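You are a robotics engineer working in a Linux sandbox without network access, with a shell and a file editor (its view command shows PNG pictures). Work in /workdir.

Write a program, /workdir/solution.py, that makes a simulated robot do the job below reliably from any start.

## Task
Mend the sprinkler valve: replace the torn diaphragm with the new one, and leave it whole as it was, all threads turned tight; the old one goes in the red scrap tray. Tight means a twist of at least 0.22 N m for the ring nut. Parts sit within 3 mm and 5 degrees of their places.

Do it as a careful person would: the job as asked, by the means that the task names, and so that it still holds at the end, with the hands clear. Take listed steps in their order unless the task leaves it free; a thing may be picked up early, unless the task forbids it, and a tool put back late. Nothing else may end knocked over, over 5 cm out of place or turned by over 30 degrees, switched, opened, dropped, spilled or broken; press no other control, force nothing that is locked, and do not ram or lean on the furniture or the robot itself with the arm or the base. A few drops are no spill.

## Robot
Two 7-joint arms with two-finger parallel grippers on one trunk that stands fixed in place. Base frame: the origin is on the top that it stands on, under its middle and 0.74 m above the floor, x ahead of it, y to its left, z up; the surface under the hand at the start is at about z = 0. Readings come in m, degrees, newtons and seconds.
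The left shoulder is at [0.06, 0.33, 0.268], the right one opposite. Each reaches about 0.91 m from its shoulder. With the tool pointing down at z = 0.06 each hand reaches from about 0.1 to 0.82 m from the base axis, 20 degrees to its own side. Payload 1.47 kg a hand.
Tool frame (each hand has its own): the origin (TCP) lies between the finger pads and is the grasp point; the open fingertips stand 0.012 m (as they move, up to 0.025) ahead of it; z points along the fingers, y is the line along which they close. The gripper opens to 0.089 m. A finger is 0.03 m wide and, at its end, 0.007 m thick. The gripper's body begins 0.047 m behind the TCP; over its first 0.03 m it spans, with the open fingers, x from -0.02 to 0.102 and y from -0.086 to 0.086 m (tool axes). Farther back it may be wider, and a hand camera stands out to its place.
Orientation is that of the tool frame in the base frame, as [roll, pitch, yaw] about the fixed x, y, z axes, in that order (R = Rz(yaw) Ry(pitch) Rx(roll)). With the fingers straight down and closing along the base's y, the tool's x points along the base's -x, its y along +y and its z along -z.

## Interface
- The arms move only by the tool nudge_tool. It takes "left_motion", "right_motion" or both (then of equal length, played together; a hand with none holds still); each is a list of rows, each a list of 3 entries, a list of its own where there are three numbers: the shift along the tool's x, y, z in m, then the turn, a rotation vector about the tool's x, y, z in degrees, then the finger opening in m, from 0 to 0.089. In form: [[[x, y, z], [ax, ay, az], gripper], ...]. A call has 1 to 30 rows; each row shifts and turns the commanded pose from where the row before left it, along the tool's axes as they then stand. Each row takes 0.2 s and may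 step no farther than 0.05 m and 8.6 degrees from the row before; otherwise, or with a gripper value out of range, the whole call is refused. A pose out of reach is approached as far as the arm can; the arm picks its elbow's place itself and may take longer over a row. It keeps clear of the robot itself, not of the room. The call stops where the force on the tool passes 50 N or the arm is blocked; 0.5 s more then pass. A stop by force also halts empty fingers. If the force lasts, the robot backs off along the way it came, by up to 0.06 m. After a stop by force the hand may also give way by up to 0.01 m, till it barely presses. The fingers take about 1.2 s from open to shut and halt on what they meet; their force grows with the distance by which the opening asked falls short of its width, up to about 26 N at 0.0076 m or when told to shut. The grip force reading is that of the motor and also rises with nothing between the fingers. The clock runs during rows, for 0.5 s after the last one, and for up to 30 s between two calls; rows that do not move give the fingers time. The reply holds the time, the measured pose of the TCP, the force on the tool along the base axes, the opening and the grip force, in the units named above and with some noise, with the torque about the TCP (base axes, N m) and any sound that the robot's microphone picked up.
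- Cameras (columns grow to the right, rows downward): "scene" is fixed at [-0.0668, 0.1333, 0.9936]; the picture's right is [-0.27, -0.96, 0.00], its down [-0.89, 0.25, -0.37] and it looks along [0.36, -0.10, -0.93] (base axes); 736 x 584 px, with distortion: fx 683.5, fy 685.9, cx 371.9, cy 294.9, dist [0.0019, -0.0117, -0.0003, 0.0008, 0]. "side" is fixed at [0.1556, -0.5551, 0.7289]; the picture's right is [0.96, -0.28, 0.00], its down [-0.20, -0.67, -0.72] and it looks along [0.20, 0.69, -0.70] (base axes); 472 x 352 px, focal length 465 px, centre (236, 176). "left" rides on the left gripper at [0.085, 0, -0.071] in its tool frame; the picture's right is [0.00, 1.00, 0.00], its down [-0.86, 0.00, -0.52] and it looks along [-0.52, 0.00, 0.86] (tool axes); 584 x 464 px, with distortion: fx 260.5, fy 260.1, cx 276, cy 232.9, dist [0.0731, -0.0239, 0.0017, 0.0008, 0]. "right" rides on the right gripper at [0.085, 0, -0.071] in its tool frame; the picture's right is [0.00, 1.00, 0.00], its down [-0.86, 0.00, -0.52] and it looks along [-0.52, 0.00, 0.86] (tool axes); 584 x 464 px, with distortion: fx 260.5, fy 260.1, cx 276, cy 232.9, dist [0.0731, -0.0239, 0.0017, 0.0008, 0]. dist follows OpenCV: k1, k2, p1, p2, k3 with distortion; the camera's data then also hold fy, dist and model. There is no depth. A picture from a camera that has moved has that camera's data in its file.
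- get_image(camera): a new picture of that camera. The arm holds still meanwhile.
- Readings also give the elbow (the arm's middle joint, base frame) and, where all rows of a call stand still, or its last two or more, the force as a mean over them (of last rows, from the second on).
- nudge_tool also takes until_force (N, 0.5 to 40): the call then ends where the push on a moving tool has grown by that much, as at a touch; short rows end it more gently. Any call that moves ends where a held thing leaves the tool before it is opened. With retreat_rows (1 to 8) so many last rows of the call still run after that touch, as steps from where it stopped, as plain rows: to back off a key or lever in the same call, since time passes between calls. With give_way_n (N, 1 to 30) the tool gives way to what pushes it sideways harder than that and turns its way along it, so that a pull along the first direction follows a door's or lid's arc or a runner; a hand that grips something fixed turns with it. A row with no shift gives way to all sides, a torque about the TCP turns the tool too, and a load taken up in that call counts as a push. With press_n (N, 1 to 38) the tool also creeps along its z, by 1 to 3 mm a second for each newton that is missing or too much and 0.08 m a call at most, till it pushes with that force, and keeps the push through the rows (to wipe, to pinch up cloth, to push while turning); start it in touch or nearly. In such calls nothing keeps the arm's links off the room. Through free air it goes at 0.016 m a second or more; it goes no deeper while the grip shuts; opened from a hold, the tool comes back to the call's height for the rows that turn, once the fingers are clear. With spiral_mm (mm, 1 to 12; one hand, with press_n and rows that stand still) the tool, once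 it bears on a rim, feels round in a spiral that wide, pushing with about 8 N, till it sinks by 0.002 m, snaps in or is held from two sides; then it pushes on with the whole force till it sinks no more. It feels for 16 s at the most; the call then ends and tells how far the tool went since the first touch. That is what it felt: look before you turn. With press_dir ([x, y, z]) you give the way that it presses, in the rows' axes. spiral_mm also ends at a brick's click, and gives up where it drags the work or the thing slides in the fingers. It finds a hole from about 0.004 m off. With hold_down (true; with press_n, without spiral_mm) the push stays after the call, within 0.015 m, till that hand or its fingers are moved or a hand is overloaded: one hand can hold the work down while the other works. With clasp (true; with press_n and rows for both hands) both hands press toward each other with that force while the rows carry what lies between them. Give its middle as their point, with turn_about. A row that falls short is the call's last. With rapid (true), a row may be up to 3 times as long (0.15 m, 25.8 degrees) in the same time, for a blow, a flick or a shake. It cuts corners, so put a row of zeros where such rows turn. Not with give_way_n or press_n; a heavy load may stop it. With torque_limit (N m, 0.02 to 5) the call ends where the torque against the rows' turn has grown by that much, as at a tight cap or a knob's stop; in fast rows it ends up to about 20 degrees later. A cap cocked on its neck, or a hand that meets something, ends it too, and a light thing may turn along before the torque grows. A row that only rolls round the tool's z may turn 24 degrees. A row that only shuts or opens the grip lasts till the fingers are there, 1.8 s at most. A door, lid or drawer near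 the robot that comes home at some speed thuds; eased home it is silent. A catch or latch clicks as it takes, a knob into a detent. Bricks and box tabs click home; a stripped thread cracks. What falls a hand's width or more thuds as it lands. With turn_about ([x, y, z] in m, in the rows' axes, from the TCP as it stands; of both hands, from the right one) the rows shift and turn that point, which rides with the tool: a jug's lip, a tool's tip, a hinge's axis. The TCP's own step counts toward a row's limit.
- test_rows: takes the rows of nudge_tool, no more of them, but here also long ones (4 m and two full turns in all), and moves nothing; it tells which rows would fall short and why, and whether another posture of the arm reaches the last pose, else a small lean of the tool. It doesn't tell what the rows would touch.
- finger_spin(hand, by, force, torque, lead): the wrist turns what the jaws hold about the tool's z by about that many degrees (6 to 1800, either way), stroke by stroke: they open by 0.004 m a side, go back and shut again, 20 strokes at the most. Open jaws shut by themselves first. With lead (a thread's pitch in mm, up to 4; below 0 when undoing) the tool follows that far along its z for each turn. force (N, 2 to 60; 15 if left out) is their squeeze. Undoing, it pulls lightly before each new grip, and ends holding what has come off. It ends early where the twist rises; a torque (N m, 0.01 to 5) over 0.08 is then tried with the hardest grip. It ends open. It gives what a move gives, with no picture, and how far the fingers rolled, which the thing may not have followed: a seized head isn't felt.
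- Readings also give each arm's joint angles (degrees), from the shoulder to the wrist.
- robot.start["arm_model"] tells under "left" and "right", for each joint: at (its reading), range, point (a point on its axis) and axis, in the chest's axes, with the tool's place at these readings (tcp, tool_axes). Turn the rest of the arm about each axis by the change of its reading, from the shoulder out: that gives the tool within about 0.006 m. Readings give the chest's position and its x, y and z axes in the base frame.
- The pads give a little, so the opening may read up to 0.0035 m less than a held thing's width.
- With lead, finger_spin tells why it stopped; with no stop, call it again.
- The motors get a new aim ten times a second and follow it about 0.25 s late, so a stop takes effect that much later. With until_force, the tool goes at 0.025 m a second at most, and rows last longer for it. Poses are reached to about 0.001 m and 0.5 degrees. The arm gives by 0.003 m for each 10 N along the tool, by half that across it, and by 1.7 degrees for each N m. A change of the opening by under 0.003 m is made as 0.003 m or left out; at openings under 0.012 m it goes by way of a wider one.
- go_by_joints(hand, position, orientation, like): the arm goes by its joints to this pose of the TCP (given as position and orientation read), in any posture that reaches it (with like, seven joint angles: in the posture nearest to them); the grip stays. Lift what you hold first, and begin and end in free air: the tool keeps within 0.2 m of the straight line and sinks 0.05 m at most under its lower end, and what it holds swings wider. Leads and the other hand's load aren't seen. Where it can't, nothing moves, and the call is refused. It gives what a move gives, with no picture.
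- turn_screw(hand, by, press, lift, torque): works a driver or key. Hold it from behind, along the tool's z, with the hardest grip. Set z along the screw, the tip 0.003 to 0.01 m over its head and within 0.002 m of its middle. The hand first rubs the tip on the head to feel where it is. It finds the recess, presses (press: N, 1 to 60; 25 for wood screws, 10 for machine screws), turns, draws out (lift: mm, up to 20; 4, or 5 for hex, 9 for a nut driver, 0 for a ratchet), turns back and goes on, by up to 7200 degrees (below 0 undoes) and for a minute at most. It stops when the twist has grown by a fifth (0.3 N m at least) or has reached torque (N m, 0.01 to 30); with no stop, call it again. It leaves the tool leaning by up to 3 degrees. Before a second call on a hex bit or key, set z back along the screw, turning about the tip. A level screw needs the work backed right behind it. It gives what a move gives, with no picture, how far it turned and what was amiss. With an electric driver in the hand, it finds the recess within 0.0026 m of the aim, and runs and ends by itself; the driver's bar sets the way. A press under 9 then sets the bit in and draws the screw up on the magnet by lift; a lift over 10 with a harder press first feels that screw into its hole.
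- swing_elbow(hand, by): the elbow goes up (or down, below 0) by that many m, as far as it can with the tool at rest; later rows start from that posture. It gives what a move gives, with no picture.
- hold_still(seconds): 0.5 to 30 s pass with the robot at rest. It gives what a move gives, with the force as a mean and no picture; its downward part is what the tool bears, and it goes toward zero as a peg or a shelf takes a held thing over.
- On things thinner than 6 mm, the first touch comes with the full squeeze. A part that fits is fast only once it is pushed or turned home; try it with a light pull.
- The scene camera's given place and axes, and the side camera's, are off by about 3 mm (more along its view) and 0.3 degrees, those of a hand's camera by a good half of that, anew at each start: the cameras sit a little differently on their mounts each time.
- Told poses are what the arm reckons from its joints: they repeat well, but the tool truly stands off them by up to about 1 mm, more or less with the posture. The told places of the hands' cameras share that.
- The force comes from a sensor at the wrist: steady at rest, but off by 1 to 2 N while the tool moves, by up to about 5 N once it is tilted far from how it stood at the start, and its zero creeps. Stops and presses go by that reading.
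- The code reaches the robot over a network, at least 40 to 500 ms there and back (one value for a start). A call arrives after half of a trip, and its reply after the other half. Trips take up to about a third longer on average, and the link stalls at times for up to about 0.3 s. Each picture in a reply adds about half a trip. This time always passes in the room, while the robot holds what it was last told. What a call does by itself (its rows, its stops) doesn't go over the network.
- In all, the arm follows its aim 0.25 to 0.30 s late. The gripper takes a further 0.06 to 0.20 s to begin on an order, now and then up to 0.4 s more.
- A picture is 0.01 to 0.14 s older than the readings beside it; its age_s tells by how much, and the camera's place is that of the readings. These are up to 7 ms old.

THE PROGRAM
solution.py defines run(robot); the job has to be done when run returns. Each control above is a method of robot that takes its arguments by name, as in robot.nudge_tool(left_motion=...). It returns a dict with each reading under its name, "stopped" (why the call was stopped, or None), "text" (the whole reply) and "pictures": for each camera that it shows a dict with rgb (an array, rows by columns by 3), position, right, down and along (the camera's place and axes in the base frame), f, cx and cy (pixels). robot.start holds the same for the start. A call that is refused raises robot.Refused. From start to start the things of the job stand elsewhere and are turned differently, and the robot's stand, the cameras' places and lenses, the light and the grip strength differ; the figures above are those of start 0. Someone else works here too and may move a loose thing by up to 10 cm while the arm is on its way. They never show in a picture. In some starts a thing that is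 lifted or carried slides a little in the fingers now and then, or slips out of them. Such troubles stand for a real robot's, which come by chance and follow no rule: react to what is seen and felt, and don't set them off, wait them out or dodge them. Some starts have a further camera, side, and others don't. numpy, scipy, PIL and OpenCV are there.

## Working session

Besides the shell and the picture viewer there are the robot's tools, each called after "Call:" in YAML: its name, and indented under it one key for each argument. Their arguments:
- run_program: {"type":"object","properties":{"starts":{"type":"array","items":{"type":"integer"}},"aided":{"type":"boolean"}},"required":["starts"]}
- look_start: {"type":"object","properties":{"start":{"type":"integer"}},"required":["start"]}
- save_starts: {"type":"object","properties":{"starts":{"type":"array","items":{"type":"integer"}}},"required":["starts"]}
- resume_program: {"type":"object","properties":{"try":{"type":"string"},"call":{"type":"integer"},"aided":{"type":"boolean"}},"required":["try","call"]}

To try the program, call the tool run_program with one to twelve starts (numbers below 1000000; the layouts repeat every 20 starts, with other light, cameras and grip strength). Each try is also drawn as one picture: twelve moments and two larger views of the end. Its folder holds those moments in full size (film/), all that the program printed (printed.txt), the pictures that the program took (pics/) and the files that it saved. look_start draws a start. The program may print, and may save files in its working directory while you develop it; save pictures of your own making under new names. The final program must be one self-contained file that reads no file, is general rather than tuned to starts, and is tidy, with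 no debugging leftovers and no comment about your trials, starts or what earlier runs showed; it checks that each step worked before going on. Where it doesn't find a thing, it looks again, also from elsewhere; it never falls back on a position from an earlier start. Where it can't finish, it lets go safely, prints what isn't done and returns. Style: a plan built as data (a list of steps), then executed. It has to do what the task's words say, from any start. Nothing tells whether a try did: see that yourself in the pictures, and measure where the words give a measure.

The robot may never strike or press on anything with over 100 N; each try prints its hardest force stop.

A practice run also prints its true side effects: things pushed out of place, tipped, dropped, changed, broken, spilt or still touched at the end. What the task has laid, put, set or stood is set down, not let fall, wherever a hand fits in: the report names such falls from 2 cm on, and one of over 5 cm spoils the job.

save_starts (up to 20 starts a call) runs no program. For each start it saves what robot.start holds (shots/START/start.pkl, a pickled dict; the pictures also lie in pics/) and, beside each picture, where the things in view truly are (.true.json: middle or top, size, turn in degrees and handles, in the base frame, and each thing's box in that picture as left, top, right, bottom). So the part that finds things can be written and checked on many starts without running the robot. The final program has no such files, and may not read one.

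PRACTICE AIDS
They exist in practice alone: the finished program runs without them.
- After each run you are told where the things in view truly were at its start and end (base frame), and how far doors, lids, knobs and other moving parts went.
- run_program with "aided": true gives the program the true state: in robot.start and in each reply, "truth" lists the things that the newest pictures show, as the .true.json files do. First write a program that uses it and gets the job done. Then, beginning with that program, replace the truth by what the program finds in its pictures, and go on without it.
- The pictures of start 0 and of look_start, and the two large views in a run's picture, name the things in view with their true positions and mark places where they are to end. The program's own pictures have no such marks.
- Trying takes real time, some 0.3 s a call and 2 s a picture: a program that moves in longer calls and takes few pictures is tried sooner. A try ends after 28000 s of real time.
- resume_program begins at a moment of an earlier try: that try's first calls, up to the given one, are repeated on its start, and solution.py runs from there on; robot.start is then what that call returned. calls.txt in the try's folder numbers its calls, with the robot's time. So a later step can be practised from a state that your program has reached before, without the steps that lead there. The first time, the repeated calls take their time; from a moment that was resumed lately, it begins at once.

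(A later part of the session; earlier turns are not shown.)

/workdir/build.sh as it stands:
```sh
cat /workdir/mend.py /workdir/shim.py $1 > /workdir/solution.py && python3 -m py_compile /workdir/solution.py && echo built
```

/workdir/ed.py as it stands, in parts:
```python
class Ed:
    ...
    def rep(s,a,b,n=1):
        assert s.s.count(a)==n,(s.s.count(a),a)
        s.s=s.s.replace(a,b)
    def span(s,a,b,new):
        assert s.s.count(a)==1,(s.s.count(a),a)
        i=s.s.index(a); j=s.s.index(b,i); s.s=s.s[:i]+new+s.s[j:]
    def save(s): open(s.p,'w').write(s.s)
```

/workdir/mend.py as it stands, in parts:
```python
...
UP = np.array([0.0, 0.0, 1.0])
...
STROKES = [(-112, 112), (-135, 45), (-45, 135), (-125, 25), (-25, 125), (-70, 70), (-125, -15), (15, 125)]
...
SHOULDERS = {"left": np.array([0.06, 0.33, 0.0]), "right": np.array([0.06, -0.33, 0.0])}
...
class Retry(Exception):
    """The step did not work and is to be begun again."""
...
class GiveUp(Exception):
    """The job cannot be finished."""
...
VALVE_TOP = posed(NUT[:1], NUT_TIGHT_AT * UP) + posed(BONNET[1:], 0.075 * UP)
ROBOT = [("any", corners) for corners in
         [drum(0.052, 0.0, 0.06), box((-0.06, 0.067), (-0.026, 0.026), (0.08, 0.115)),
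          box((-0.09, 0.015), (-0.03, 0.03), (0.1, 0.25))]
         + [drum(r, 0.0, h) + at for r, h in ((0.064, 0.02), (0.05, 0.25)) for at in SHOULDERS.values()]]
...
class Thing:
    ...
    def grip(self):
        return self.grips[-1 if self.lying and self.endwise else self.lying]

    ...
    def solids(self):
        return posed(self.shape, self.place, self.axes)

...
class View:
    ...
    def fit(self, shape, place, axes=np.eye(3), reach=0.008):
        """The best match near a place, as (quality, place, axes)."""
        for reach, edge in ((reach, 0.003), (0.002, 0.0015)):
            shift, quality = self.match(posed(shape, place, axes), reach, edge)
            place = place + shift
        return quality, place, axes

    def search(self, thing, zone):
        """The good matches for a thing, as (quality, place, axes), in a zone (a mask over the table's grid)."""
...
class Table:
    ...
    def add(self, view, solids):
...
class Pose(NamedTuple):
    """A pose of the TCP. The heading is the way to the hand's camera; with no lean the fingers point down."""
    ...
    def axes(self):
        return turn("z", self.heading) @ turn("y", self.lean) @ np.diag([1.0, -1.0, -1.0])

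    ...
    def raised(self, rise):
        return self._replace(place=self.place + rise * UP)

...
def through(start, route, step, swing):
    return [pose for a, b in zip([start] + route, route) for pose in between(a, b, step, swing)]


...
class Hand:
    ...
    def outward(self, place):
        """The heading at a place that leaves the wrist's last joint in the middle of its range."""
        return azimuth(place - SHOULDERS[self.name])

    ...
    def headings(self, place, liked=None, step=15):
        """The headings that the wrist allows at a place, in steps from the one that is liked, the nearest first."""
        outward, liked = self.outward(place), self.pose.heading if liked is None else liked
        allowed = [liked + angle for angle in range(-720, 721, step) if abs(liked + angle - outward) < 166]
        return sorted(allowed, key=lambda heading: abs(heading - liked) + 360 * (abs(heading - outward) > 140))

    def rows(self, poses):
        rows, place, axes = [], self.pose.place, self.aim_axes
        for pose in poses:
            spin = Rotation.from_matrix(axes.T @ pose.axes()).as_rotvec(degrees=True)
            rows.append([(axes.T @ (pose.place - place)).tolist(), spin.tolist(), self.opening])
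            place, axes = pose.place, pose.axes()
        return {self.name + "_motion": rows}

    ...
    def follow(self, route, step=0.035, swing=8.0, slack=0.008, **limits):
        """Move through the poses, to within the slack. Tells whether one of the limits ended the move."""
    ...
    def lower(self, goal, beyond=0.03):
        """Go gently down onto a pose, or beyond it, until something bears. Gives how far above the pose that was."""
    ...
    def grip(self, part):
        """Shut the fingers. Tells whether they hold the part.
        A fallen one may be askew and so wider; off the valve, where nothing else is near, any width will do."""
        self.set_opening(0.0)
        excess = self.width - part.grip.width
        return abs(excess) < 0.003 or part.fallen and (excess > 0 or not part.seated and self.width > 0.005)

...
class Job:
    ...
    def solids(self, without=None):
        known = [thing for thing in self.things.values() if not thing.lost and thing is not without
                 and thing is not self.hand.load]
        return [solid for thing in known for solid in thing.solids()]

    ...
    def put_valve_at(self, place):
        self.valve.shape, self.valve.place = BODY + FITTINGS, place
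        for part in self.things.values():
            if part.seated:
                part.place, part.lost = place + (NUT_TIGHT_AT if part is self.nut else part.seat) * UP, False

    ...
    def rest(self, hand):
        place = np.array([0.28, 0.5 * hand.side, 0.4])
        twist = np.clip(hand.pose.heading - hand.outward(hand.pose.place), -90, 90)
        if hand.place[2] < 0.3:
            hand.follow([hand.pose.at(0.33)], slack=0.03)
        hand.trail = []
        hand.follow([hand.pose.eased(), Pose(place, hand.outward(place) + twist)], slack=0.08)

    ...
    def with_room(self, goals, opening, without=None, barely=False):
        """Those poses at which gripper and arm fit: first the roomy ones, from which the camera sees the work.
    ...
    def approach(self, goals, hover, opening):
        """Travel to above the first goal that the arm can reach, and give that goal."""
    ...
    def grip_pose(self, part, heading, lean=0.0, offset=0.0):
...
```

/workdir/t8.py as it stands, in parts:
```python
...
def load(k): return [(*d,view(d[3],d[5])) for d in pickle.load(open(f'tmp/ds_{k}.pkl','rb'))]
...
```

```bash
cd /workdir && grep -E "^STEP|approach|trying" runs/041_start150/trace.txt | cut -c1-150; ls runs/041_start150; cat runs/041_start150/printed.txt | tail -5
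```

```text
STEP ('survey', None) call 0 t 0
STEP ('centre_on_valve', None) call 3 t 7.6
    approach ('right', [0.2375, 0.1678, 0.0983], 95, 25, 0.0)
    approach ('right', [0.2375, 0.1678, 0.0983], -55, -125, 0.0)
STEP ('unscrew', 'ring nut') call 29 t 42.1
STEP ('set_aside', 'ring nut') call 64 t 117.5
    approach ('right', [0.304, -0.02, 0.0265], 170, 119, 0.0)
STEP ('set_aside', 'bonnet') call 82 t 130.9
    approach ('right', [0.2299, 0.1699, 0.138], 95, 24, 0.0)
    approach ('right', [0.104, 0.1278, 0.0629], 95, 11, 0.0)
STEP ('set_aside', 'spring') call 96 t 151.6
    approach ('right', [0.2299, 0.1699, 0.1093], 95, 24, 0.0)
    approach ('right', [0.2878, -0.0799, 0.0359], 155, 108, 0.0)
STEP ('scrap', 'torn diaphragm') call 107 t 171.8
    approach ('right', [0.2299, 0.1699, 0.1089], 95, 24, 0.0)
    approach ('right', [0.2089, -0.1057, 0.043], 95, 39, 0.0)
STEP ('insert', 'new diaphragm') call 123 t 196.5
    approach ('right', [0.1032, -0.0533, 0.0374], -25, -106, 20)
insert new diaphragm: it is not where it was; trying again
    approach ('right', [0.096, -0.0534, 0.0374], -40, -122, 20)
    approach ('right', [0.3355, -0.1572, 0.0376], 20, -12, 20.0)
insert new diaphragm: it has to be taken anew, straight and by the main hand; trying again
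    approach ('right', [0.328, -0.1596, 0.0389], 20, -12, 0)
    approach ('right', [0.2298, 0.1699, 0.1091], 20, -51, 0.0)
STEP ('insert', 'spring') call 157 t 252.0
    approach ('right', [0.2881, -0.0797, 0.0353], 110, 63, 0)
    approach ('right', [0.23, 0.1694, 0.1098], 95, 24, 0.0)
STEP ('insert', 'bonnet') call 169 t 275.4
    approach ('right', [0.1045, 0.1286, 0.063], 95, 11, 0)
    approach ('right', [0.2304, 0.1701, 0.1388], 20, -51, 0.0)
STEP ('screw_on', 'ring nut') call 192 t 304.6
    approach ('right', [0.3033, -0.0204, 0.0263], 170, 119, 0)
    approach ('right', [0.23, 0.1696, 0.1066], 95, 24, 0.0)
STEP ('withdraw', None) call 239 t 420.0
calls.txt
film
film.png
map_centre_on_valve.png
map_scrap.png
pics
printed.txt
solution.py
trace.txt
insert new diaphragm: it is not where it was; trying again
insert new diaphragm: it has to be taken anew, straight and by the main hand; trying again
The valve is mended and tight, and the torn diaphragm is in the scrap tray.
```

```bash
cd /workdir && cat ed.py; cat e33.py | head -60; ls runs | tail -30; cat shots/10/pics/*scene*.true.json 2>/dev/null | head -60 || ls shots/10
```

```text
class Ed:
    def __init__(s,p='mend.py'): s.p=p; s.s=open(p).read()
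    def rep(s,a,b,n=1):
        assert s.s.count(a)==n,(s.s.count(a),a)
        s.s=s.s.replace(a,b)
    def span(s,a,b,new):
        assert s.s.count(a)==1,(s.s.count(a),a)
        i=s.s.index(a); j=s.s.index(b,i); s.s=s.s[:i]+new+s.s[j:]
    def save(s): open(s.p,'w').write(s.s)
from ed import Ed
e = Ed()
e.rep("self.strokes = itertools.chain(*[STROKES] * 3)", "self.strokes = itertools.cycle(STROKES)")
e.rep("for twists in self.strokes:", "for twists in itertools.islice(self.strokes, len(STROKES)):")
e.rep('"""Of the strokes not yet tried, the longest that the hand can make at any height over the valve."""', '"""The next stroke in turn that the hand can make at any height over the valve, clear of the other arm."""')
e.rep('''        for hand, barely, part.endwise in itertools.product(hands, (False, True), sorted({False, part.lying})):
            self.use(hand)
''', '''        for hand, barely, endwise in itertools.product(hands, (False, True), sorted({False, part.lying})):
            self.use(hand)
            part.endwise = endwise
''')
e.save()
036_start105
036_start110
036_start116
037_start120
037_start121
037_start122
037_start123
037_start124
037_start125
037_start126
037_start127
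037_start128
037_start129
037_start130
037_start132
038_start125
039_start12
040_start12
041_start131
041_start132
041_start133
041_start134
041_start135
041_start136
041_start137
041_start138
041_start139
041_start150
041_start152
041_start172
{"time_s": 0.0, "things": [{"name": "new diaphragm", "centre": [0.089, -0.048, 0.014], "size": [0.039, 0.039, 0.027], "yaw": 15.0, "tilt": 0, "foot_top_z": [0.0, 0.027], "box": [385, 361, 403, 380]}, {"name": "valve bonnet", "centre": [0.23, 0.17, 0.107], "size": [0.047, 0.047, 0.063], "yaw": -90.0, "tilt": 0, "foot_top_z": [0.075, 0.138], "box": [312, 253, 330, 274]}, {"name": "ring nut", "centre": [0.23, 0.17, 0.082], "size": [0.059, 0.059, 0.019], "yaw": -90.0, "tilt": 0, "foot_top_z": [0.072, 0.091], "box": [308, 253, 336, 282]}, {"name": "red scrap tray", "top": [0.202, -0.103, 0.004], "size": [0.114, 0.094], "yaw": 90.0}, {"name": "leaflet", "centre": [0.453, 0.2, 0.133], "size": [0.42, 0.193, 0.265], "yaw": -76.0, "tilt": 0, "foot_top_z": [0.0, 0.265], "box": [237, 87, 456, 238]}]}
```

```bash
cd /workdir && sed -n "/STEP ('insert', 'bonnet')/,/STEP ('screw_on/p" runs/041_start150/trace.txt | cut -c1-200; cat runs/041_start150/calls.txt | head -3
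```

```text
STEP ('insert', 'bonnet') call 169 t 275.4
      #170 test right hand would fall short: row 6 (row 6: the arm would meet the other arm; short by 0.005 m and 0.0 degrees; another posture of the arm reaches the last pose)
      #172 t279 r 14r  p[0.1044, 0.1287, 0.1131] w0.0420 F[-0.2, 0.3, 0.4] Tz0.02 j4,7 [128, -1]  
    approach ('right', [0.1045, 0.1286, 0.063], 95, 11, 0)
      #173 pic right []
    search green [('0.96', [0.104, 0.129, 0.0], [0.0, -0.0, 1.0])]
    spot ('bonnet', True, [0.1043, 0.1286, 0.0])
      #174 t283 r 14r {'until_force': 5} p[0.1041, 0.1288, 0.0636] w0.0420 F[-0.1, 0.2, 0.4] Tz0.03 j4,7 [129, 5]  
      #175 pic right []
    fit Q0.96 [0.1043, 0.129, 0.0] shift [0.0, 0.4, 0.0]
      #177 t285 r 6r {'torque_limit': 1.0} p[0.1044, 0.1283, 0.064] w0.0420 F[0.0, 0.6, 0.4] Tz0.02 j4,7 [130, 88]  
      #178 t287 r 1r  p[0.1043, 0.1283, 0.064] w0.0240 F[-0.1, 0.5, 0.5] Tz0.02 j4,7 [130, 88]  
      #179 t288 r 1r  p[0.1043, 0.1283, 0.064] w0.0420 F[0.1, 0.4, 0.5] Tz0.02 j4,7 [130, 88]  
      #180 t290 r 6r {'torque_limit': 1.0} p[0.1048, 0.1286, 0.0636] w0.0420 F[-0.1, 0.2, 0.6] Tz0.02 j4,7 [130, 4]  
      #181 t291 r 1r  p[0.1042, 0.1288, 0.0636] w0.0236 F[-0.2, 0.3, 0.7] Tz0.02 j4,7 [130, 4]  
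      #182 t292 r 3r {'until_force': 40} p[0.1036, 0.1283, 0.0782] w0.0236 F[-0.2, 0.4, -0.3] Tz0.01 j4,7 [129, 3]  
      #183 test right hand would fall short: row 7, 8, 9, 11 (row 7: the arm would meet the other arm; short by 0.008 m and 0.0 degrees; another posture of the arm reaches the last pose)
      #184 test right hand would fall short: row 7, 8, 9, 11 (row 7: the arm would meet the other arm; short by 0.008 m and 0.0 degrees; another posture of the arm reaches the last pose)
      #185 test right hand would fall short: row 7, 8, 10 (row 7: the arm would meet the other arm; short by 0.006 m and 0.0 degrees; another posture of the arm reaches the last pose)
      #186 test right hand would fall short: row 9 (row 9: the arm would meet the other arm; short by 0.01 m and 0.0 degrees; another posture of the arm reaches the last pose)
      #187 test right hand would fall short: row 11, 12, 13, 14, 15, 16, 17 (row 11: the arm would meet the other arm; short by 0.017 m and 7.0 degrees; another posture of the arm reache
      #189 t297 r 17r  p[0.23, 0.1701, 0.1833] w0.0236 F[0.2, 0.3, -0.4] Tz0.01 j4,7 [108, 58]  
    approach ('right', [0.2304, 0.1701, 0.1388], 20, -51, 0.0)
      #190 t302 r 20r {'until_force': 4} p[0.2308, 0.1708, 0.1386] w0.0236 F[-0.2, 0.2, 0.7] Tz0.02 j4,7 [111, 60] stopped in row 19 (right hand): the force on the tool changed by as much as 
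    lower ('gap -0.2', 'xy err', [0.4, 0.7], 'foot', [-0.5, -0.0, 63.6])
      #191 t303 r 1r  p[0.2308, 0.1708, 0.1386] w0.0420 F[0.1, 0.6, 0.4] Tz0.01 j4,7 [111, 60]  
      #192 t305 r 3r  p[0.23, 0.17, 0.1841] w0.0420 F[0.2, 0.4, 0.7] Tz0.03 j4,7 [108, 58]  
STEP ('screw_on', 'ring nut') call 192 t 304.6
1 3.4 s nudge_tool
2 7.6 s nudge_tool
3 7.8 s get_image
```

```bash
cd /workdir && cat > e34.py <<'EOF'
from ed import Ed
e = Ed()
e.span('    def next_stroke(self):', '        equations = np.vstack(', '''    def sight_valve(self, headings):
        """Look down on the valve at the first heading that can be reached. Gives its place and the hand's axes."""
        hand = self.hand
        if not self.approach([self.grip_pose(self.nut, heading) for heading in headings], 0.085, 0.08):
            raise Retry("the hand cannot get over the valve")
        view = hand.view()
        quality, place, _ = view.fit(VALVE_TOP, self.valve.place, reach=0.022)
        if quality < 0.45:
            raise Retry("the valve does not show clearly")
        self.put_valve_at(place)
        self.table.add(view, ROBOT + self.solids())
        return place[:2], hand.axes[:2, :2]

    def next_stroke(self):
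        """The next stroke in turn that the hand can make at any height over the valve, clear of the other arm."""
        hand, nut = self.hand, self.nut
        to_other = next(SHOULDERS[other.name] for other in self.hands if other is not hand) - self.valve.place
        margin = 0.008 * to_other / np.linalg.norm(to_other)
        for twists in itertools.islice(self.strokes, len(STROKES)):
            first, last = hand.outward(nut.place) + np.array(twists)
            sweep = [self.grip_pose(nut, heading).raised(0.02) for heading in np.linspace(first, last, 16)]
            start, end = (Pose(sweep[0].place + margin + 0.07 * UP, heading) for heading in (last, first))
            routes = [[start, start.raised(-dip), end.raised(-dip), end] for dip in (0.0, 0.03, 0.06, 0.09)]
            if len(self.with_room(sweep, 0.089, nut)) == len(sweep) and all(map(hand.reaches, routes)):
                return first, last
        raise GiveUp("there is no room to turn the nut")

    def centre_on_valve(self):
        """Look at the valve from two sides, feel its axis by gripping the nut, and calibrate the camera on it."""
        hand, nut = self.hand, self.nut
        self.sight_valve(hand.headings(nut.place, hand.outward(nut.place), 45))
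        self.stroke = first, last = self.next_stroke()
        sightings = [self.sight_valve([heading]) for heading in (last, first)]
''')
e.rep('''        heading = hand.pose.heading
        if part is self.things["bonnet"]:       # it goes back turned as it was
''', '''        heading, keeps_turn = hand.pose.heading, part is self.things["bonnet"]
        if keeps_turn:
''')
e.rep('''            raise Retry("the hand cannot get over the valve")
        gap = hand.lower(goal, beyond=0.008)
''', '''            raise Retry("the hand cannot get over the valve")
        if keeps_turn and goal is not goals[0]:
            goal = self.approach(goals[:1], 0.02, part.grip.opening) or goal
        gap = hand.lower(goal, beyond=0.008)
''')
e.save()
EOF
python3 e34.py && sh build.sh && awk 'length > 120' mend.py | wc -l
```

```text
built
0
```

Call:
run_program:
  starts: [132,152,112,150,137,127]

```text
start 132: the program ran to its end; ended at 23 s after 20 calls; force stops 0; side effects: none; picture: runs/042_start132/film.png
truly, at the start (base frame, m): new diaphragm middle [0.327, 0.154, 0.014], turned -153.0 degrees; valve bonnet middle [0.23, 0.22, 0.107], turned -90.0 degrees; ring nut middle [0.23, 0.22, 0.082], turned -90.0 degrees; red scrap tray top [0.29, -0.05, 0.004], turned -90.0 degrees; red scrap tray middle [0.29, -0.05, 0.013], turned -90.0 degrees; leaflet middle [0.513, 0.301, 0.133], turned -86.0 degrees
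truly, at the end (base frame, m): new diaphragm middle [0.327, 0.154, 0.014], turned -153.0 degrees; valve bonnet middle [0.23, 0.22, 0.107], turned -90.0 degrees; ring nut middle [0.23, 0.22, 0.082], turned -90.0 degrees; red scrap tray top [0.29, -0.05, 0.004], turned -90.0 degrees; leaflet middle [0.513, 0.301, 0.133], turned -86.0 degrees; red scrap tray middle [0.29, -0.05, 0.013], turned -90.0 degrees
Stopped at 'centre on valve': there is no room to turn the nut.
Not done: centre on valve, unscrew ring nut, set aside ring nut, set aside bonnet, set aside spring, scrap torn diaphragm, insert new diaphragm, inser

start 152: the program ran to its end; ended at 28 s after 20 calls; force stops 0; side effects: none; picture: runs/042_start152/film.png
truly, at the start (base frame, m): new diaphragm middle [0.327, 0.154, 0.014], turned -153.0 degrees; valve bonnet middle [0.23, 0.22, 0.107], turned -90.0 degrees; ring nut middle [0.23, 0.22, 0.082], turned -90.0 degrees; red scrap tray top [0.29, -0.05, 0.004], turned -90.0 degrees; leaflet middle [0.513, 0.301, 0.133], turned -86.0 degrees; red scrap tray middle [0.29, -0.05, 0.013], turned -90.0 degrees
truly, at the end (base frame, m): new diaphragm middle [0.327, 0.154, 0.014], turned -153.0 degrees; valve bonnet middle [0.23, 0.22, 0.107], turned -90.0 degrees; ring nut middle [0.23, 0.22, 0.082], turned -90.0 degrees; red scrap tray top [0.29, -0.05, 0.004], turned -90.0 degrees; leaflet middle [0.513, 0.301, 0.133], turned -86.0 degrees; red scrap tray middle [0.29, -0.05, 0.013], turned -90.0 degrees
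Stopped at 'centre on valve': there is no room to turn the nut.
Not done: centre on valve, unscrew ring nut, set aside ring nut, set aside bonnet, set aside spring, scrap torn diaphragm, insert new diaphragm, inser

start 112: the program ran to its end; ended at 23 s after 20 calls; force stops 0; side effects: none; picture: runs/042_start112/film.png
truly, at the start (base frame, m): new diaphragm middle [0.327, 0.154, 0.014], turned -153.0 degrees; valve bonnet middle [0.23, 0.22, 0.107], turned -90.0 degrees; ring nut middle [0.23, 0.22, 0.082], turned -90.0 degrees; red scrap tray top [0.29, -0.05, 0.004], turned -90.0 degrees; leaflet middle [0.513, 0.301, 0.133], turned -86.0 degrees; red scrap tray middle [0.29, -0.05, 0.013], turned -90.0 degrees
truly, at the end (base frame, m): new diaphragm middle [0.327, 0.154, 0.014], turned -153.0 degrees; valve bonnet middle [0.23, 0.22, 0.107], turned -90.0 degrees; ring nut middle [0.23, 0.22, 0.082], turned -90.0 degrees; red scrap tray top [0.29, -0.05, 0.004], turned -90.0 degrees; leaflet middle [0.513, 0.301, 0.133], turned -86.0 degrees; red scrap tray middle [0.29, -0.05, 0.013], turned -90.0 degrees
Stopped at 'centre on valve': there is no room to turn the nut.
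Not done: centre on valve, unscrew ring nut, set aside ring nut, set aside bonnet, set aside spring, scrap torn diaphragm, insert new diaphragm, inser

start 150: the program ran to its end; ended at 415 s after 231 calls; force stops 0; side effects: none; picture: runs/042_start150/film.png
truly, at the start (base frame, m): new diaphragm middle [0.089, -0.048, 0.014], turned 15.0 degrees; valve bonnet middle [0.23, 0.17, 0.107], turned -90.0 degrees; ring nut middle [0.23, 0.17, 0.082], turned -90.0 degrees; red scrap tray top [0.202, -0.103, 0.004], turned 90.0 degrees; leaflet middle [0.453, 0.2, 0.133], turned -76.0 degrees
truly, at the end (base frame, m): new diaphragm middle [0.23, 0.17, 0.084], turned -1.0 degrees; valve bonnet middle [0.23, 0.17, 0.107], turned -91.0 degrees; ring nut middle [0.23, 0.17, 0.082], turned -90.0 degrees; torn diaphragm middle [0.203, -0.103, 0.018], turned -89.0 degrees; red scrap tray top [0.202, -0.103, 0.004], turned 90.0 degrees; leaflet middle [0.453, 0.2, 0.133], turned -76.0 degrees; red scrap tray middle [0.202, -0.103, 0.013], turned 90.0 degrees
insert new diaphragm: it is not where it was; trying again
insert new diaphragm: it has to be taken anew, straight and by the main hand; trying again
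The valve is mended and tight, and the torn diaphragm is in the scrap tray.

start 137: the program ran to its end; ended at 484 s after 235 calls; force stops 0; side effects: none; picture: runs/042_start137/film.png
truly, at the start (base frame, m): new diaphragm middle [0.061, -0.209, 0.014], turned 3.0 degrees; valve bonnet middle [0.18, 0.07, 0.107], turned -90.0 degrees; ring nut middle [0.18, 0.07, 0.082], turned -90.0 degrees; red scrap tray top [0.24, -0.2, 0.004], turned -90.0 degrees; leaflet middle [0.391, 0.101, 0.133], turned -96.0 degrees; red scrap tray middle [0.24, -0.2, 0.013], turned -90.0 degrees
truly, at the end (base frame, m): new diaphragm middle [0.18, 0.07, 0.084], turned 79.0 degrees; valve bonnet middle [0.18, 0.07, 0.107], turned -91.0 degrees; ring nut middle [0.18, 0.07, 0.082], turned 76.0 degrees; torn diaphragm middle [0.24, -0.2, 0.018], turned -90.0 degrees; red scrap tray top [0.24, -0.2, 0.004], turned -90.0 degrees; leaflet middle [0.391, 0.101, 0.133], turned -96.0 degrees; red scrap tray middle [0.24, -0.2, 0.013], turned -90.0 degrees
insert new diaphragm: it has to be taken anew, straight and by the main hand; trying again
The valve is mended and tight, and the torn diaphragm is in the scrap tray.

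start 127: the program ran to its end; ended at 391 s after 189 calls; force stops 0; side effects: none; picture: runs/042_start127/film.png
truly, at the start (base frame, m): new diaphragm middle [0.245, -0.023, 0.014], turned -110.0 degrees; valve bonnet middle [0.23, 0.17, 0.107], turned -90.0 degrees; ring nut middle [0.23, 0.17, 0.082], turned -90.0 degrees; red scrap tray top [0.114, -0.119, 0.004], turned -9.0 degrees; leaflet middle [0.475, 0.085, 0.133], turned -73.0 degrees
truly, at the end (base frame, m): new diaphragm middle [0.23, 0.17, 0.084], turned -110.0 degrees; valve bonnet middle [0.23, 0.169, 0.107], turned -91.0 degrees; ring nut middle [0.23, 0.17, 0.082], turned 80.0 degrees; torn diaphragm middle [0.116, -0.119, 0.018], turned -106.0 degrees; red scrap tray top [0.114, -0.119, 0.004], turned -9.0 degrees; leaflet middle [0.475, 0.085, 0.133], turned -73.0 degrees; red scrap tray middle [0.114, -0.119, 0.013], turned -9.0 degrees
insert new diaphragm: it is not where it was; trying again
The valve is mended and tight, and the torn diaphragm is in the scrap tray.
```

```bash
cd /workdir && for s in 132 112; do sed -n "/STEP ('centre/,\$p" runs/042_start$s/trace.txt | cut -c1-200; done; grep "centre_on_valve ('" runs/042_*/trace.txt
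```

```text
STEP ('centre_on_valve', None) call 3 t 8.5
      #4 test right hand would fall short: row 20, 21 (row 20: the arm would meet the other arm; short by 0.017 m and 0.0 degrees; another posture of the arm reaches the last pose)
      #5 test right hand would fall short: row 20, 21 (row 20: the arm would meet the other arm; short by 0.017 m and 1.0 degrees; another posture of the arm reaches the last pose)
      #6 test right hand would fall short: row 20, 21 (row 20: the arm would meet the other arm; short by 0.016 m and 0.0 degrees; another posture of the arm reaches the last pose)
      #8 t16 r 30r  p[0.2473, 0.0514, 0.095] w0.0801 F[0.0, 0.2, -0.1] Tz-0.01 j4,7 [136, 39]  
      #9 t19 r 12r  p[0.2355, 0.2178, 0.1814] w0.0801 F[-0.1, 0.0, -0.1] Tz0.00 j4,7 [94, 61]  
    approach ('right', [0.2375, 0.2175, 0.0983], 27, -45, 0.0)
      #10 pic right []
    fit Q0.74 [0.2295, 0.2216, 0.0] shift [-8.0, 4.1, 0.0]
      #11 test right hand would fall short: row 1, 2, 3, 4, 5, 6 (row 1: the arm would meet the other arm; short by 0.008 m and 69.0 degrees; no clear posture reaches the last pose from
      #12 test right hand would fall short: row 1, 2, 3, 4, 5 (row 1: the arm would meet the other arm; short by 0.016 m and 82.0 degrees; another posture of the arm reaches the last po
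      #13 test right hand would fall short: row 1, 2, 3, 4, 5, 6 (row 1: the arm would meet the other arm; short by 0.008 m and 81.0 degrees; no clear posture reaches the last pose from
      #14 test right hand would fall short: row 1, 2, 3, 4, 5 (row 1: the arm would meet the other arm; short by 0.015 m and 62.0 degrees; no clear posture reaches the last pose from he
      #15 test right hand would fall short: row 1, 2, 3, 4, 5, 6 (row 1: the arm would meet the other arm; short by 0.008 m and 76.0 degrees; no clear posture reaches the last pose from
      #16 test right hand would fall short: row 1, 2, 3, 4, 5 (row 1: the arm would meet the other arm; short by 0.016 m and 107.0 degrees; no clear posture reaches the last pose from h
      #17 test right hand would fall short: row 1, 2, 3, 4 (row 1: the arm would meet the other arm; short by 0.013 m and 23.0 degrees; no clear posture reaches the last pose from here;
      #18 test right hand would fall short: row 1, 2, 3, 4, 5 (row 1: the arm would meet the other arm; short by 0.008 m and 76.0 degrees; no clear posture reaches the last pose from he
STEP ('empty_hand',) call 18 t 19.1
STEP ('clear_hand',) call 18 t 19.1
      #19 t22 r 1r  p[0.2355, 0.2177, 0.1814] w0.0889 F[-0.1, 0.1, -0.1] Tz0.00 j4,7 [94, 61]  
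      #20 t23 r 4r  p[0.236, 0.2181, 0.2984] w0.0889 F[0.5, 0.3, -0.5] Tz0.01 j4,7 [79, 59]  
Stopped at 'centre on valve': there is no room to turn the nut.
Not done: centre on valve, unscrew ring nut, set aside ring nut, set aside bonnet, set aside spring, scrap torn diaphragm, insert new diaphragm, insert spring, insert bonnet, screw on ring nut, withdr
STEP ('centre_on_valve', None) call 3 t 8.9
      #4 test right hand would fall short: row 21 (row 21: the arm would meet the other arm; short by 0.026 m and 0.0 degrees; another posture of the arm reaches the last pose)
      #5 test right hand would fall short: row 16, 17 (row 16: the arm would meet the other arm; short by 0.027 m and 1.0 degrees; another posture of the arm reaches the last pose)
      #6 test right hand would fall short: row 16, 17 (row 16: the arm would meet the other arm; short by 0.025 m and 0.0 degrees; another posture of the arm reaches the last pose)
      #8 t17 r 30r  p[0.2456, 0.0473, 0.0951] w0.0799 F[0.1, 0.2, 0.0] Tz0.01 j4,7 [138, 32]  
      #9 t20 r 12r  p[0.2328, 0.2261, 0.1828] w0.0799 F[0.2, 0.1, 0.0] Tz0.01 j4,7 [92, 55]  
    approach ('right', [0.2333, 0.2275, 0.0983], 28, -45, 0.0)
      #10 pic right []
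    fit Q0.74 [0.2277, 0.2196, 0.0] shift [-5.5, -7.9, 0.0]
      #11 test right hand would fall short: row 1, 2, 3, 4, 5, 6 (row 1: the arm would meet the other arm; short by 0.006 m and 70.0 degrees; no clear posture reaches the last pose from
      #12 test right hand would fall short: row 1, 2, 3, 4, 5 (row 1: the arm would meet the other arm; short by 0.012 m and 83.0 degrees; another posture of the arm reaches the last po
      #13 test right hand would fall short: row 1, 2, 3, 4, 5, 6 (row 1: the arm would meet the other arm; short by 0.006 m and 82.0 degrees; no clear posture reaches the last pose from
      #14 test right hand would fall short: row 1, 2, 3, 4, 5 (row 1: the arm would meet the other arm; short by 0.012 m and 63.0 degrees; no clear posture reaches the last pose from he
      #15 test right hand would fall short: row 1, 2, 3, 4, 5, 6 (row 1: the arm would meet the other arm; short by 0.006 m and 76.0 degrees; no clear posture reaches the last pose from
      #16 test right hand would fall short: row 1, 2, 3, 4 (row 1: the arm would meet the other arm; short by 0.013 m and 107.0 degrees; another posture of the arm reaches the last pose
      #17 test right hand would fall short: row 1, 2, 3, 4 (row 1: the arm would meet the other arm; short by 0.011 m and 23.0 degrees; no clear posture reaches the last pose from here;
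      #18 test right hand would fall short: row 1, 2, 3, 4, 5 (row 1: the arm would meet the other arm; short by 0.006 m and 76.0 degrees; no clear posture reaches the last pose from he
STEP ('empty_hand',) call 18 t 19.7
STEP ('clear_hand',) call 18 t 19.7
      #19 t21 r 1r  p[0.2327, 0.2259, 0.1827] w0.0887 F[0.1, 0.1, -0.2] Tz0.01 j4,7 [92, 56]  
      #20 t23 r 4r  p[0.2322, 0.2261, 0.2997] w0.0887 F[0.2, -0.1, 0.1] Tz0.00 j4,7 [77, 54]  
Stopped at 'centre on valve': there is no room to turn the nut.
Not done: centre on valve, unscrew ring nut, set aside ring nut, set aside bonnet, set aside spring, scrap torn diaphragm, insert new diaphragm, insert spring, insert bonnet, screw on ring nut, withdr
runs/042_start127/trace.txt:    centre_on_valve ('left', [0.2302, 0.1692, 0.0], 'cam', [0.4, 2.0, 0.0], [-155.0, 69.0])
runs/042_start137/trace.txt:    centre_on_valve ('left', [0.1801, 0.0698, 0.0], 'cam', [-2.0, -0.8, 0.0], [-177.0, 47.0])
runs/042_start150/trace.txt:    centre_on_valve ('right', [0.2299, 0.1698, 0.0], 'cam', [-0.9, 2.6, 0.0], [-54.0, 96.0])
```

```bash
cd /workdir && cat > ex2.py <<'EOF'


import re
def run(robot):
    job = Job(robot)
    left, right = job.hands
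    job.rest(left); job.rest(right)
    valve = np.array([0.23, 0.22, 0.0])
    u = SHOULDERS["left"] - valve; u /= np.linalg.norm(u)
    out = right.outward(valve)
    safe = valve - 0.07 * u
    right.opening = 0.08
    right.follow([Pose(np.array([0.3, 0.0, 0.25]), out - 45), Pose(safe + 0.2 * UP, out - 45)])
    lines = []
    for place in ((0.28, 0.5, 0.4), (0.2, 0.62, 0.4), (0.06, 0.66, 0.4), (-0.08, 0.63, 0.4), (0.38, 0.45, 0.4)):
        place = np.array(place)
        try:
            left.follow([Pose(place, left.outward(place) + 45)], slack=0.08)
        except Exception as e:
            lines.append("left failed %s" % e)
        r = robot.hold_still(seconds=0.5)
        lines.append("LEFT %s joints %s elbow %s" % (place, r["left_joint angles"], r["left_elbow"]))
        for z in (0.098, 0.13, 0.16, 0.19):
            row = []
            for twist in range(-135, 136, 15):
                route = [Pose(safe + z * UP, out + twist), Pose(valve + 0.04 * u + z * UP, out + twist)]
                t = robot.test_rows(**right.rows(through(right.pose, route, 1.0, 120)))["text"]
                m = re.search(r"short by ([0-9.]+) m", t)
                row.append("%4d" % round(40 - 1000 * float(m[1])) if m else "  >>")
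            lines.append("z%.3f %s" % (z, "".join(row)))
    open("trace.txt", "w").write("       " + "".join("%4d" % t for t in range(-135, 136, 15)) + "\n" + "\n".join(lines))
EOF
cat mend.py ex2.py > solution.py
```

```text
(no output)
```

Call:
run_program:
  starts: [12]
  aided: true

```text
start 12: the program ran to its end; ended at 64 s after 393 calls; force stops 0; side effects: none; picture: runs/043_start12/film.png
truly, at the start (base frame, m): new diaphragm middle [0.327, 0.154, 0.014], turned -153.0 degrees; valve bonnet middle [0.23, 0.22, 0.107], turned -90.0 degrees; ring nut middle [0.23, 0.22, 0.082], turned -90.0 degrees; red scrap tray top [0.29, -0.05, 0.004], turned -90.0 degrees; leaflet middle [0.513, 0.301, 0.133], turned -86.0 degrees; red scrap tray middle [0.29, -0.05, 0.013], turned -90.0 degrees
truly, at the end (base frame, m): new diaphragm middle [0.327, 0.154, 0.014], turned -153.0 degrees; valve bonnet middle [0.23, 0.22, 0.107], turned -90.0 degrees; ring nut middle [0.23, 0.22, 0.082], turned -90.0 degrees; red scrap tray top [0.29, -0.05, 0.004], turned -90.0 degrees; leaflet middle [0.513, 0.301, 0.133], turned -86.0 degrees; red scrap tray middle [0.29, -0.05, 0.013], turned -90.0 degrees
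```

```bash
cd /workdir && cat runs/043_start12/trace.txt
```

```text
       -135-120-105 -90 -75 -60 -45 -30 -15   0  15  30  45  60  75  90 105 120 135
LEFT [0.28 0.5  0.4 ] joints [-13.9, -37.7, -14.2, 120.0, -8.7, 97.0, 56.2] elbow [-0.0781, 0.3089, 0.5309]
z0.098   >>  >>  >>  >>  >>  >>  >>  >>  >>  >>  >>  >>  >>  29  28  35  >>  >>  >>
z0.130   >>  >>  >>  >>  >>  >>  >>  >>  >>  >>  >>  >>  >>  32  32  23  23  29  >>
z0.160   >>  >>  >>  >>  >>  >>  >>  >>  >>  >>  35  >>  >>  20   3  -7  -7   6  34
z0.190   >>  >>  >>  >>  >>  >>  >>  >>  28  19  17  25  >>  14   0 -10  -9   5  32
LEFT [0.2  0.62 0.4 ] joints [-23.8, -33.4, -26.5, 114.8, -14.5, 95.3, 61.7] elbow [-0.061, 0.3022, 0.5381]
z0.098   >>  >>  >>  >>  >>  >>  >>  >>  >>  35  35  37  >>  31  29  >>  >>  >>  >>
z0.130   >>  >>  35  34  35  32  >>  >>  >>  >>  >>  >>  >>  34  23   8   8  22  >>
z0.160   >>  >>  32  31  32  31  37  >>  >>  20  20  31  37   9 -15 -21 -20   2  29
z0.190   37  >>  32  32  32  31  37  32  14   3   3  16  35   5 -17 -23 -21  -1  29
LEFT [0.06 0.66 0.4 ] joints [-34.6, -36.6, -35.4, 112.9, -20.3, 97.8, 67.7] elbow [-0.0729, 0.2749, 0.5291]
z0.098   37  37  37  37  37  37  37  31  22  22  20  26  35  32  32  37  37  37  37
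z0.130   32  23  19  22  19  22  31  29  29  26  26  25  28  31  -3  -6   0  20  32
z0.160   31  20  16  19  16  19  29  28  11   6  11  22  26  -3 -33 -33 -26   3  29
z0.190   31  22  17  19  17  20  29  17  -7 -10  -4  13  25  -7 -35 -35 -29  -4  25
LEFT [-0.08  0.63  0.4 ] joints [-47.6, -42.1, -40.3, 112.0, -26.3, 101.3, 74.6] elbow [-0.0769, 0.2301, 0.5119]
z0.098   26  26  28  26  26  26  23  14  11  11  14  23  26  26  26  26  26  26  26
z0.130   17   9  11  11  11  19  22  19  16  16  16  17  23  -3 -13 -13   3  23  17
z0.160   14   8   8   8   8  14  19   9  -3  -1  13  16   8 -33 -41 -41 -20   9  14
z0.190   16   8   9   8   8  14  17 -10 -18 -18  -4  13   6 -35 -44 -44 -32  -4  13
LEFT [0.38 0.45 0.4 ] joints [-11.5, -24.4, -6.5, 112.1, -2.9, 92.5, 47.9] elbow [-0.0129, 0.321, 0.556]
z0.098   >>  >>  >>  >>  >>  >>  >>  >>  >>  >>  >>  >>  >>  29  28  35  >>  >>  >>
z0.130   >>  >>  >>  >>  >>  >>  >>  >>  >>  >>  >>  >>  >>  32  31  31  28  34  >>
z0.160   >>  >>  >>  >>  >>  >>  >>  >>  >>  >>  >>  >>  >>  23   5  -3  -3   9  35
z0.190   >>  >>  >>  >>  >>  >>  >>  >>  29  25  23  29  >>  19   2  -4  -4   8  34
```

```bash
cd /workdir && python3 - <<'EOF'
import pickle
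for s in (0,7,10,12,30,32):
    d=pickle.load(open(f'shots/{s}/start.pkl','rb'))
    print(s,d['left_joint angles'],d['left_position'],d['right_joint angles'])
for j in d['arm_model']['left']['joints'] if 'joints' in d['arm_model']['left'] else d['arm_model']['left'].items(): print(j)
EOF
cat > ex2.py <<'EOF'


import re
def run(robot):
    job = Job(robot)
    left, right = job.hands
    job.rest(left); job.rest(right)
    valve = np.array([0.23, 0.22, 0.0])
    u = SHOULDERS["left"] - valve; u /= np.linalg.norm(u)
    out = right.outward(valve)
    safe = valve - 0.07 * u
    right.opening = 0.08
    right.follow([Pose(np.array([0.3, 0.0, 0.25]), out - 45), Pose(safe + 0.2 * UP, out - 45)])
    lines = []
    r = robot.hold_still(seconds=0.5)
    for j1 in (None, 0, 20, 40):
        if j1 is not None:
            like = list(r["left_joint angles"])
            like[0], like[2] = j1, -(38 + j1) / 1.7
            like[4] = 0.6 * like[2]
            try:
                t = robot.go_by_joints(hand="left", position=r["left_position"], orientation=r["left_orientation"], like=like)
                lines.append(t["text"][-300:])
            except Exception as e:
                lines.append("left failed %s" % e)
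        r = robot.hold_still(seconds=0.5)
        lines.append("LEFT %s joints %s elbow %s pos %s" % (j1, r["left_joint angles"], r["left_elbow"], r["left_position"]))
        for z in (0.098, 0.13, 0.16, 0.19):
            row = []
            for twist in range(-135, 136, 15):
                route = [Pose(safe + z * UP, out + twist), Pose(valve + 0.04 * u + z * UP, out + twist)]
                t = robot.test_rows(**right.rows(through(right.pose, route, 1.0, 120)))["text"]
                m = re.search(r"short by ([0-9.]+) m", t)
                row.append("%4d" % round(40 - 1000 * float(m[1])) if m else "  >>")
            lines.append("z%.3f %s" % (z, "".join(row)))
    open("trace.txt", "w").write("       " + "".join("%4d" % t for t in range(-135, 136, 15)) + "\n" + "\n".join(lines))
EOF
cat mend.py ex2.py > solution.py
```

```text
0 [66.0, -38.6, -26.2, 120.5, -16.0, 94.8, -136.3] [0.3341, 0.2049, 0.3831] [36.8, -11.5, 2.0, 110.7, 0.3, 80.8, -141.3]
7 [-51.6, -41.2, 22.2, 121.9, 14.4, 97.0, 147.2] [0.3307, 0.3992, 0.3896] [31.8, -6.2, 20.3, 93.8, 2.1, 92.0, -128.1]
10 [78.4, -60.1, -45.9, 121.2, -40.1, 105.0, -141.0] [0.3852, 0.3612, 0.3446] [32.2, 12.0, 10.3, 81.0, -2.2, 87.2, -137.5]
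12 [-32.8, -20.6, 10.2, 116.6, 3.6, 83.7, 156.5] [0.4104, 0.4581, 0.3534] [40.1, 0.3, 4.8, 86.9, -0.1, 92.6, -135.1]
30 [-48.0, -35.3, 24.4, 126.7, 13.9, 86.2, 151.4] [0.369, 0.4049, 0.3407] [26.8, 6.7, 12.2, 91.2, -1.4, 82.4, -140.9]
32 [-30.6, -23.9, 11.7, 118.8, 4.8, 84.7, 159.6] [0.4034, 0.4257, 0.3552] [33.8, 10.9, 8.2, 89.2, -1.6, 80.0, -137.9]
('at', [-30.64, -23.93, 11.68, 118.78, 4.77, 84.75, 159.61])
('range', [[-175.0, 175.0], [-116.0, 118.0], [-175.0, 175.0], [-3.0, 181.0], [-175.0, 175.0], [-95.0, 178.0], [-175.0, 175.0]])
('point', [[0.06, 0.33, 0.0], [0.06, 0.33, 0.0], [-0.0423, 0.2694, 0.2678], [0.0036, 0.2842, 0.2887], [0.3322, 0.3995, 0.3342], [0.3322, 0.3995, 0.3342], [0.4034, 0.4259, 0.2371]])
('axis', [[0.0, 0.0, -1.0], [-0.5096, 0.8604, 0.0], [0.349, 0.2067, -0.914], [-0.3399, 0.9369, 0.0821], [-0.9335, -0.3468, 0.0918], [-0.3483, 0.9374, -0.0008], [0.0, 0.0008, 1.0]])
('slides', [False, False, False, False, False, False, False])
('tcp', [0.4034, 0.4257, 0.0873])
('tool_axes', [[-1.0, 0.0001, 0.0], [0.0001, 1.0, -0.0008], [0.0, -0.0008, -1.0]])
```

Call:
run_program:
  starts: [132,112]
  aided: true

```text
start 132: the program ran to its end; ended at 67 s after 315 calls; force stops 0; side effects: none; picture: runs/044_start132/film.png
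truly, at the start (base frame, m): new diaphragm middle [0.327, 0.154, 0.014], turned -153.0 degrees; valve bonnet middle [0.23, 0.22, 0.107], turned -90.0 degrees; ring nut middle [0.23, 0.22, 0.082], turned -90.0 degrees; red scrap tray top [0.29, -0.05, 0.004], turned -90.0 degrees; red scrap tray middle [0.29, -0.05, 0.013], turned -90.0 degrees; leaflet middle [0.513, 0.301, 0.133], turned -86.0 degrees
truly, at the end (base frame, m): new diaphragm middle [0.327, 0.154, 0.014], turned -153.0 degrees; valve bonnet middle [0.23, 0.22, 0.107], turned -90.0 degrees; ring nut middle [0.23, 0.22, 0.082], turned -90.0 degrees; red scrap tray top [0.29, -0.05, 0.004], turned -90.0 degrees; leaflet middle [0.513, 0.301, 0.133], turned -86.0 degrees; red scrap tray middle [0.29, -0.05, 0.013], turned -90.0 degrees

start 112: the program ran to its end; ended at 36 s after 315 calls; force stops 0; side effects: none; picture: runs/044_start112/film.png
truly, at the start (base frame, m): new diaphragm middle [0.327, 0.154, 0.014], turned -153.0 degrees; valve bonnet middle [0.23, 0.22, 0.107], turned -90.0 degrees; ring nut middle [0.23, 0.22, 0.082], turned -90.0 degrees; red scrap tray top [0.29, -0.05, 0.004], turned -90.0 degrees; leaflet middle [0.513, 0.301, 0.133], turned -86.0 degrees; red scrap tray middle [0.29, -0.05, 0.013], turned -90.0 degrees
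truly, at the end (base frame, m): new diaphragm middle [0.327, 0.154, 0.014], turned -153.0 degrees; valve bonnet middle [0.23, 0.22, 0.107], turned -90.0 degrees; ring nut middle [0.23, 0.22, 0.082], turned -90.0 degrees; red scrap tray top [0.29, -0.05, 0.004], turned -90.0 degrees; leaflet middle [0.513, 0.301, 0.133], turned -86.0 degrees; red scrap tray middle [0.29, -0.05, 0.013], turned -90.0 degrees
```

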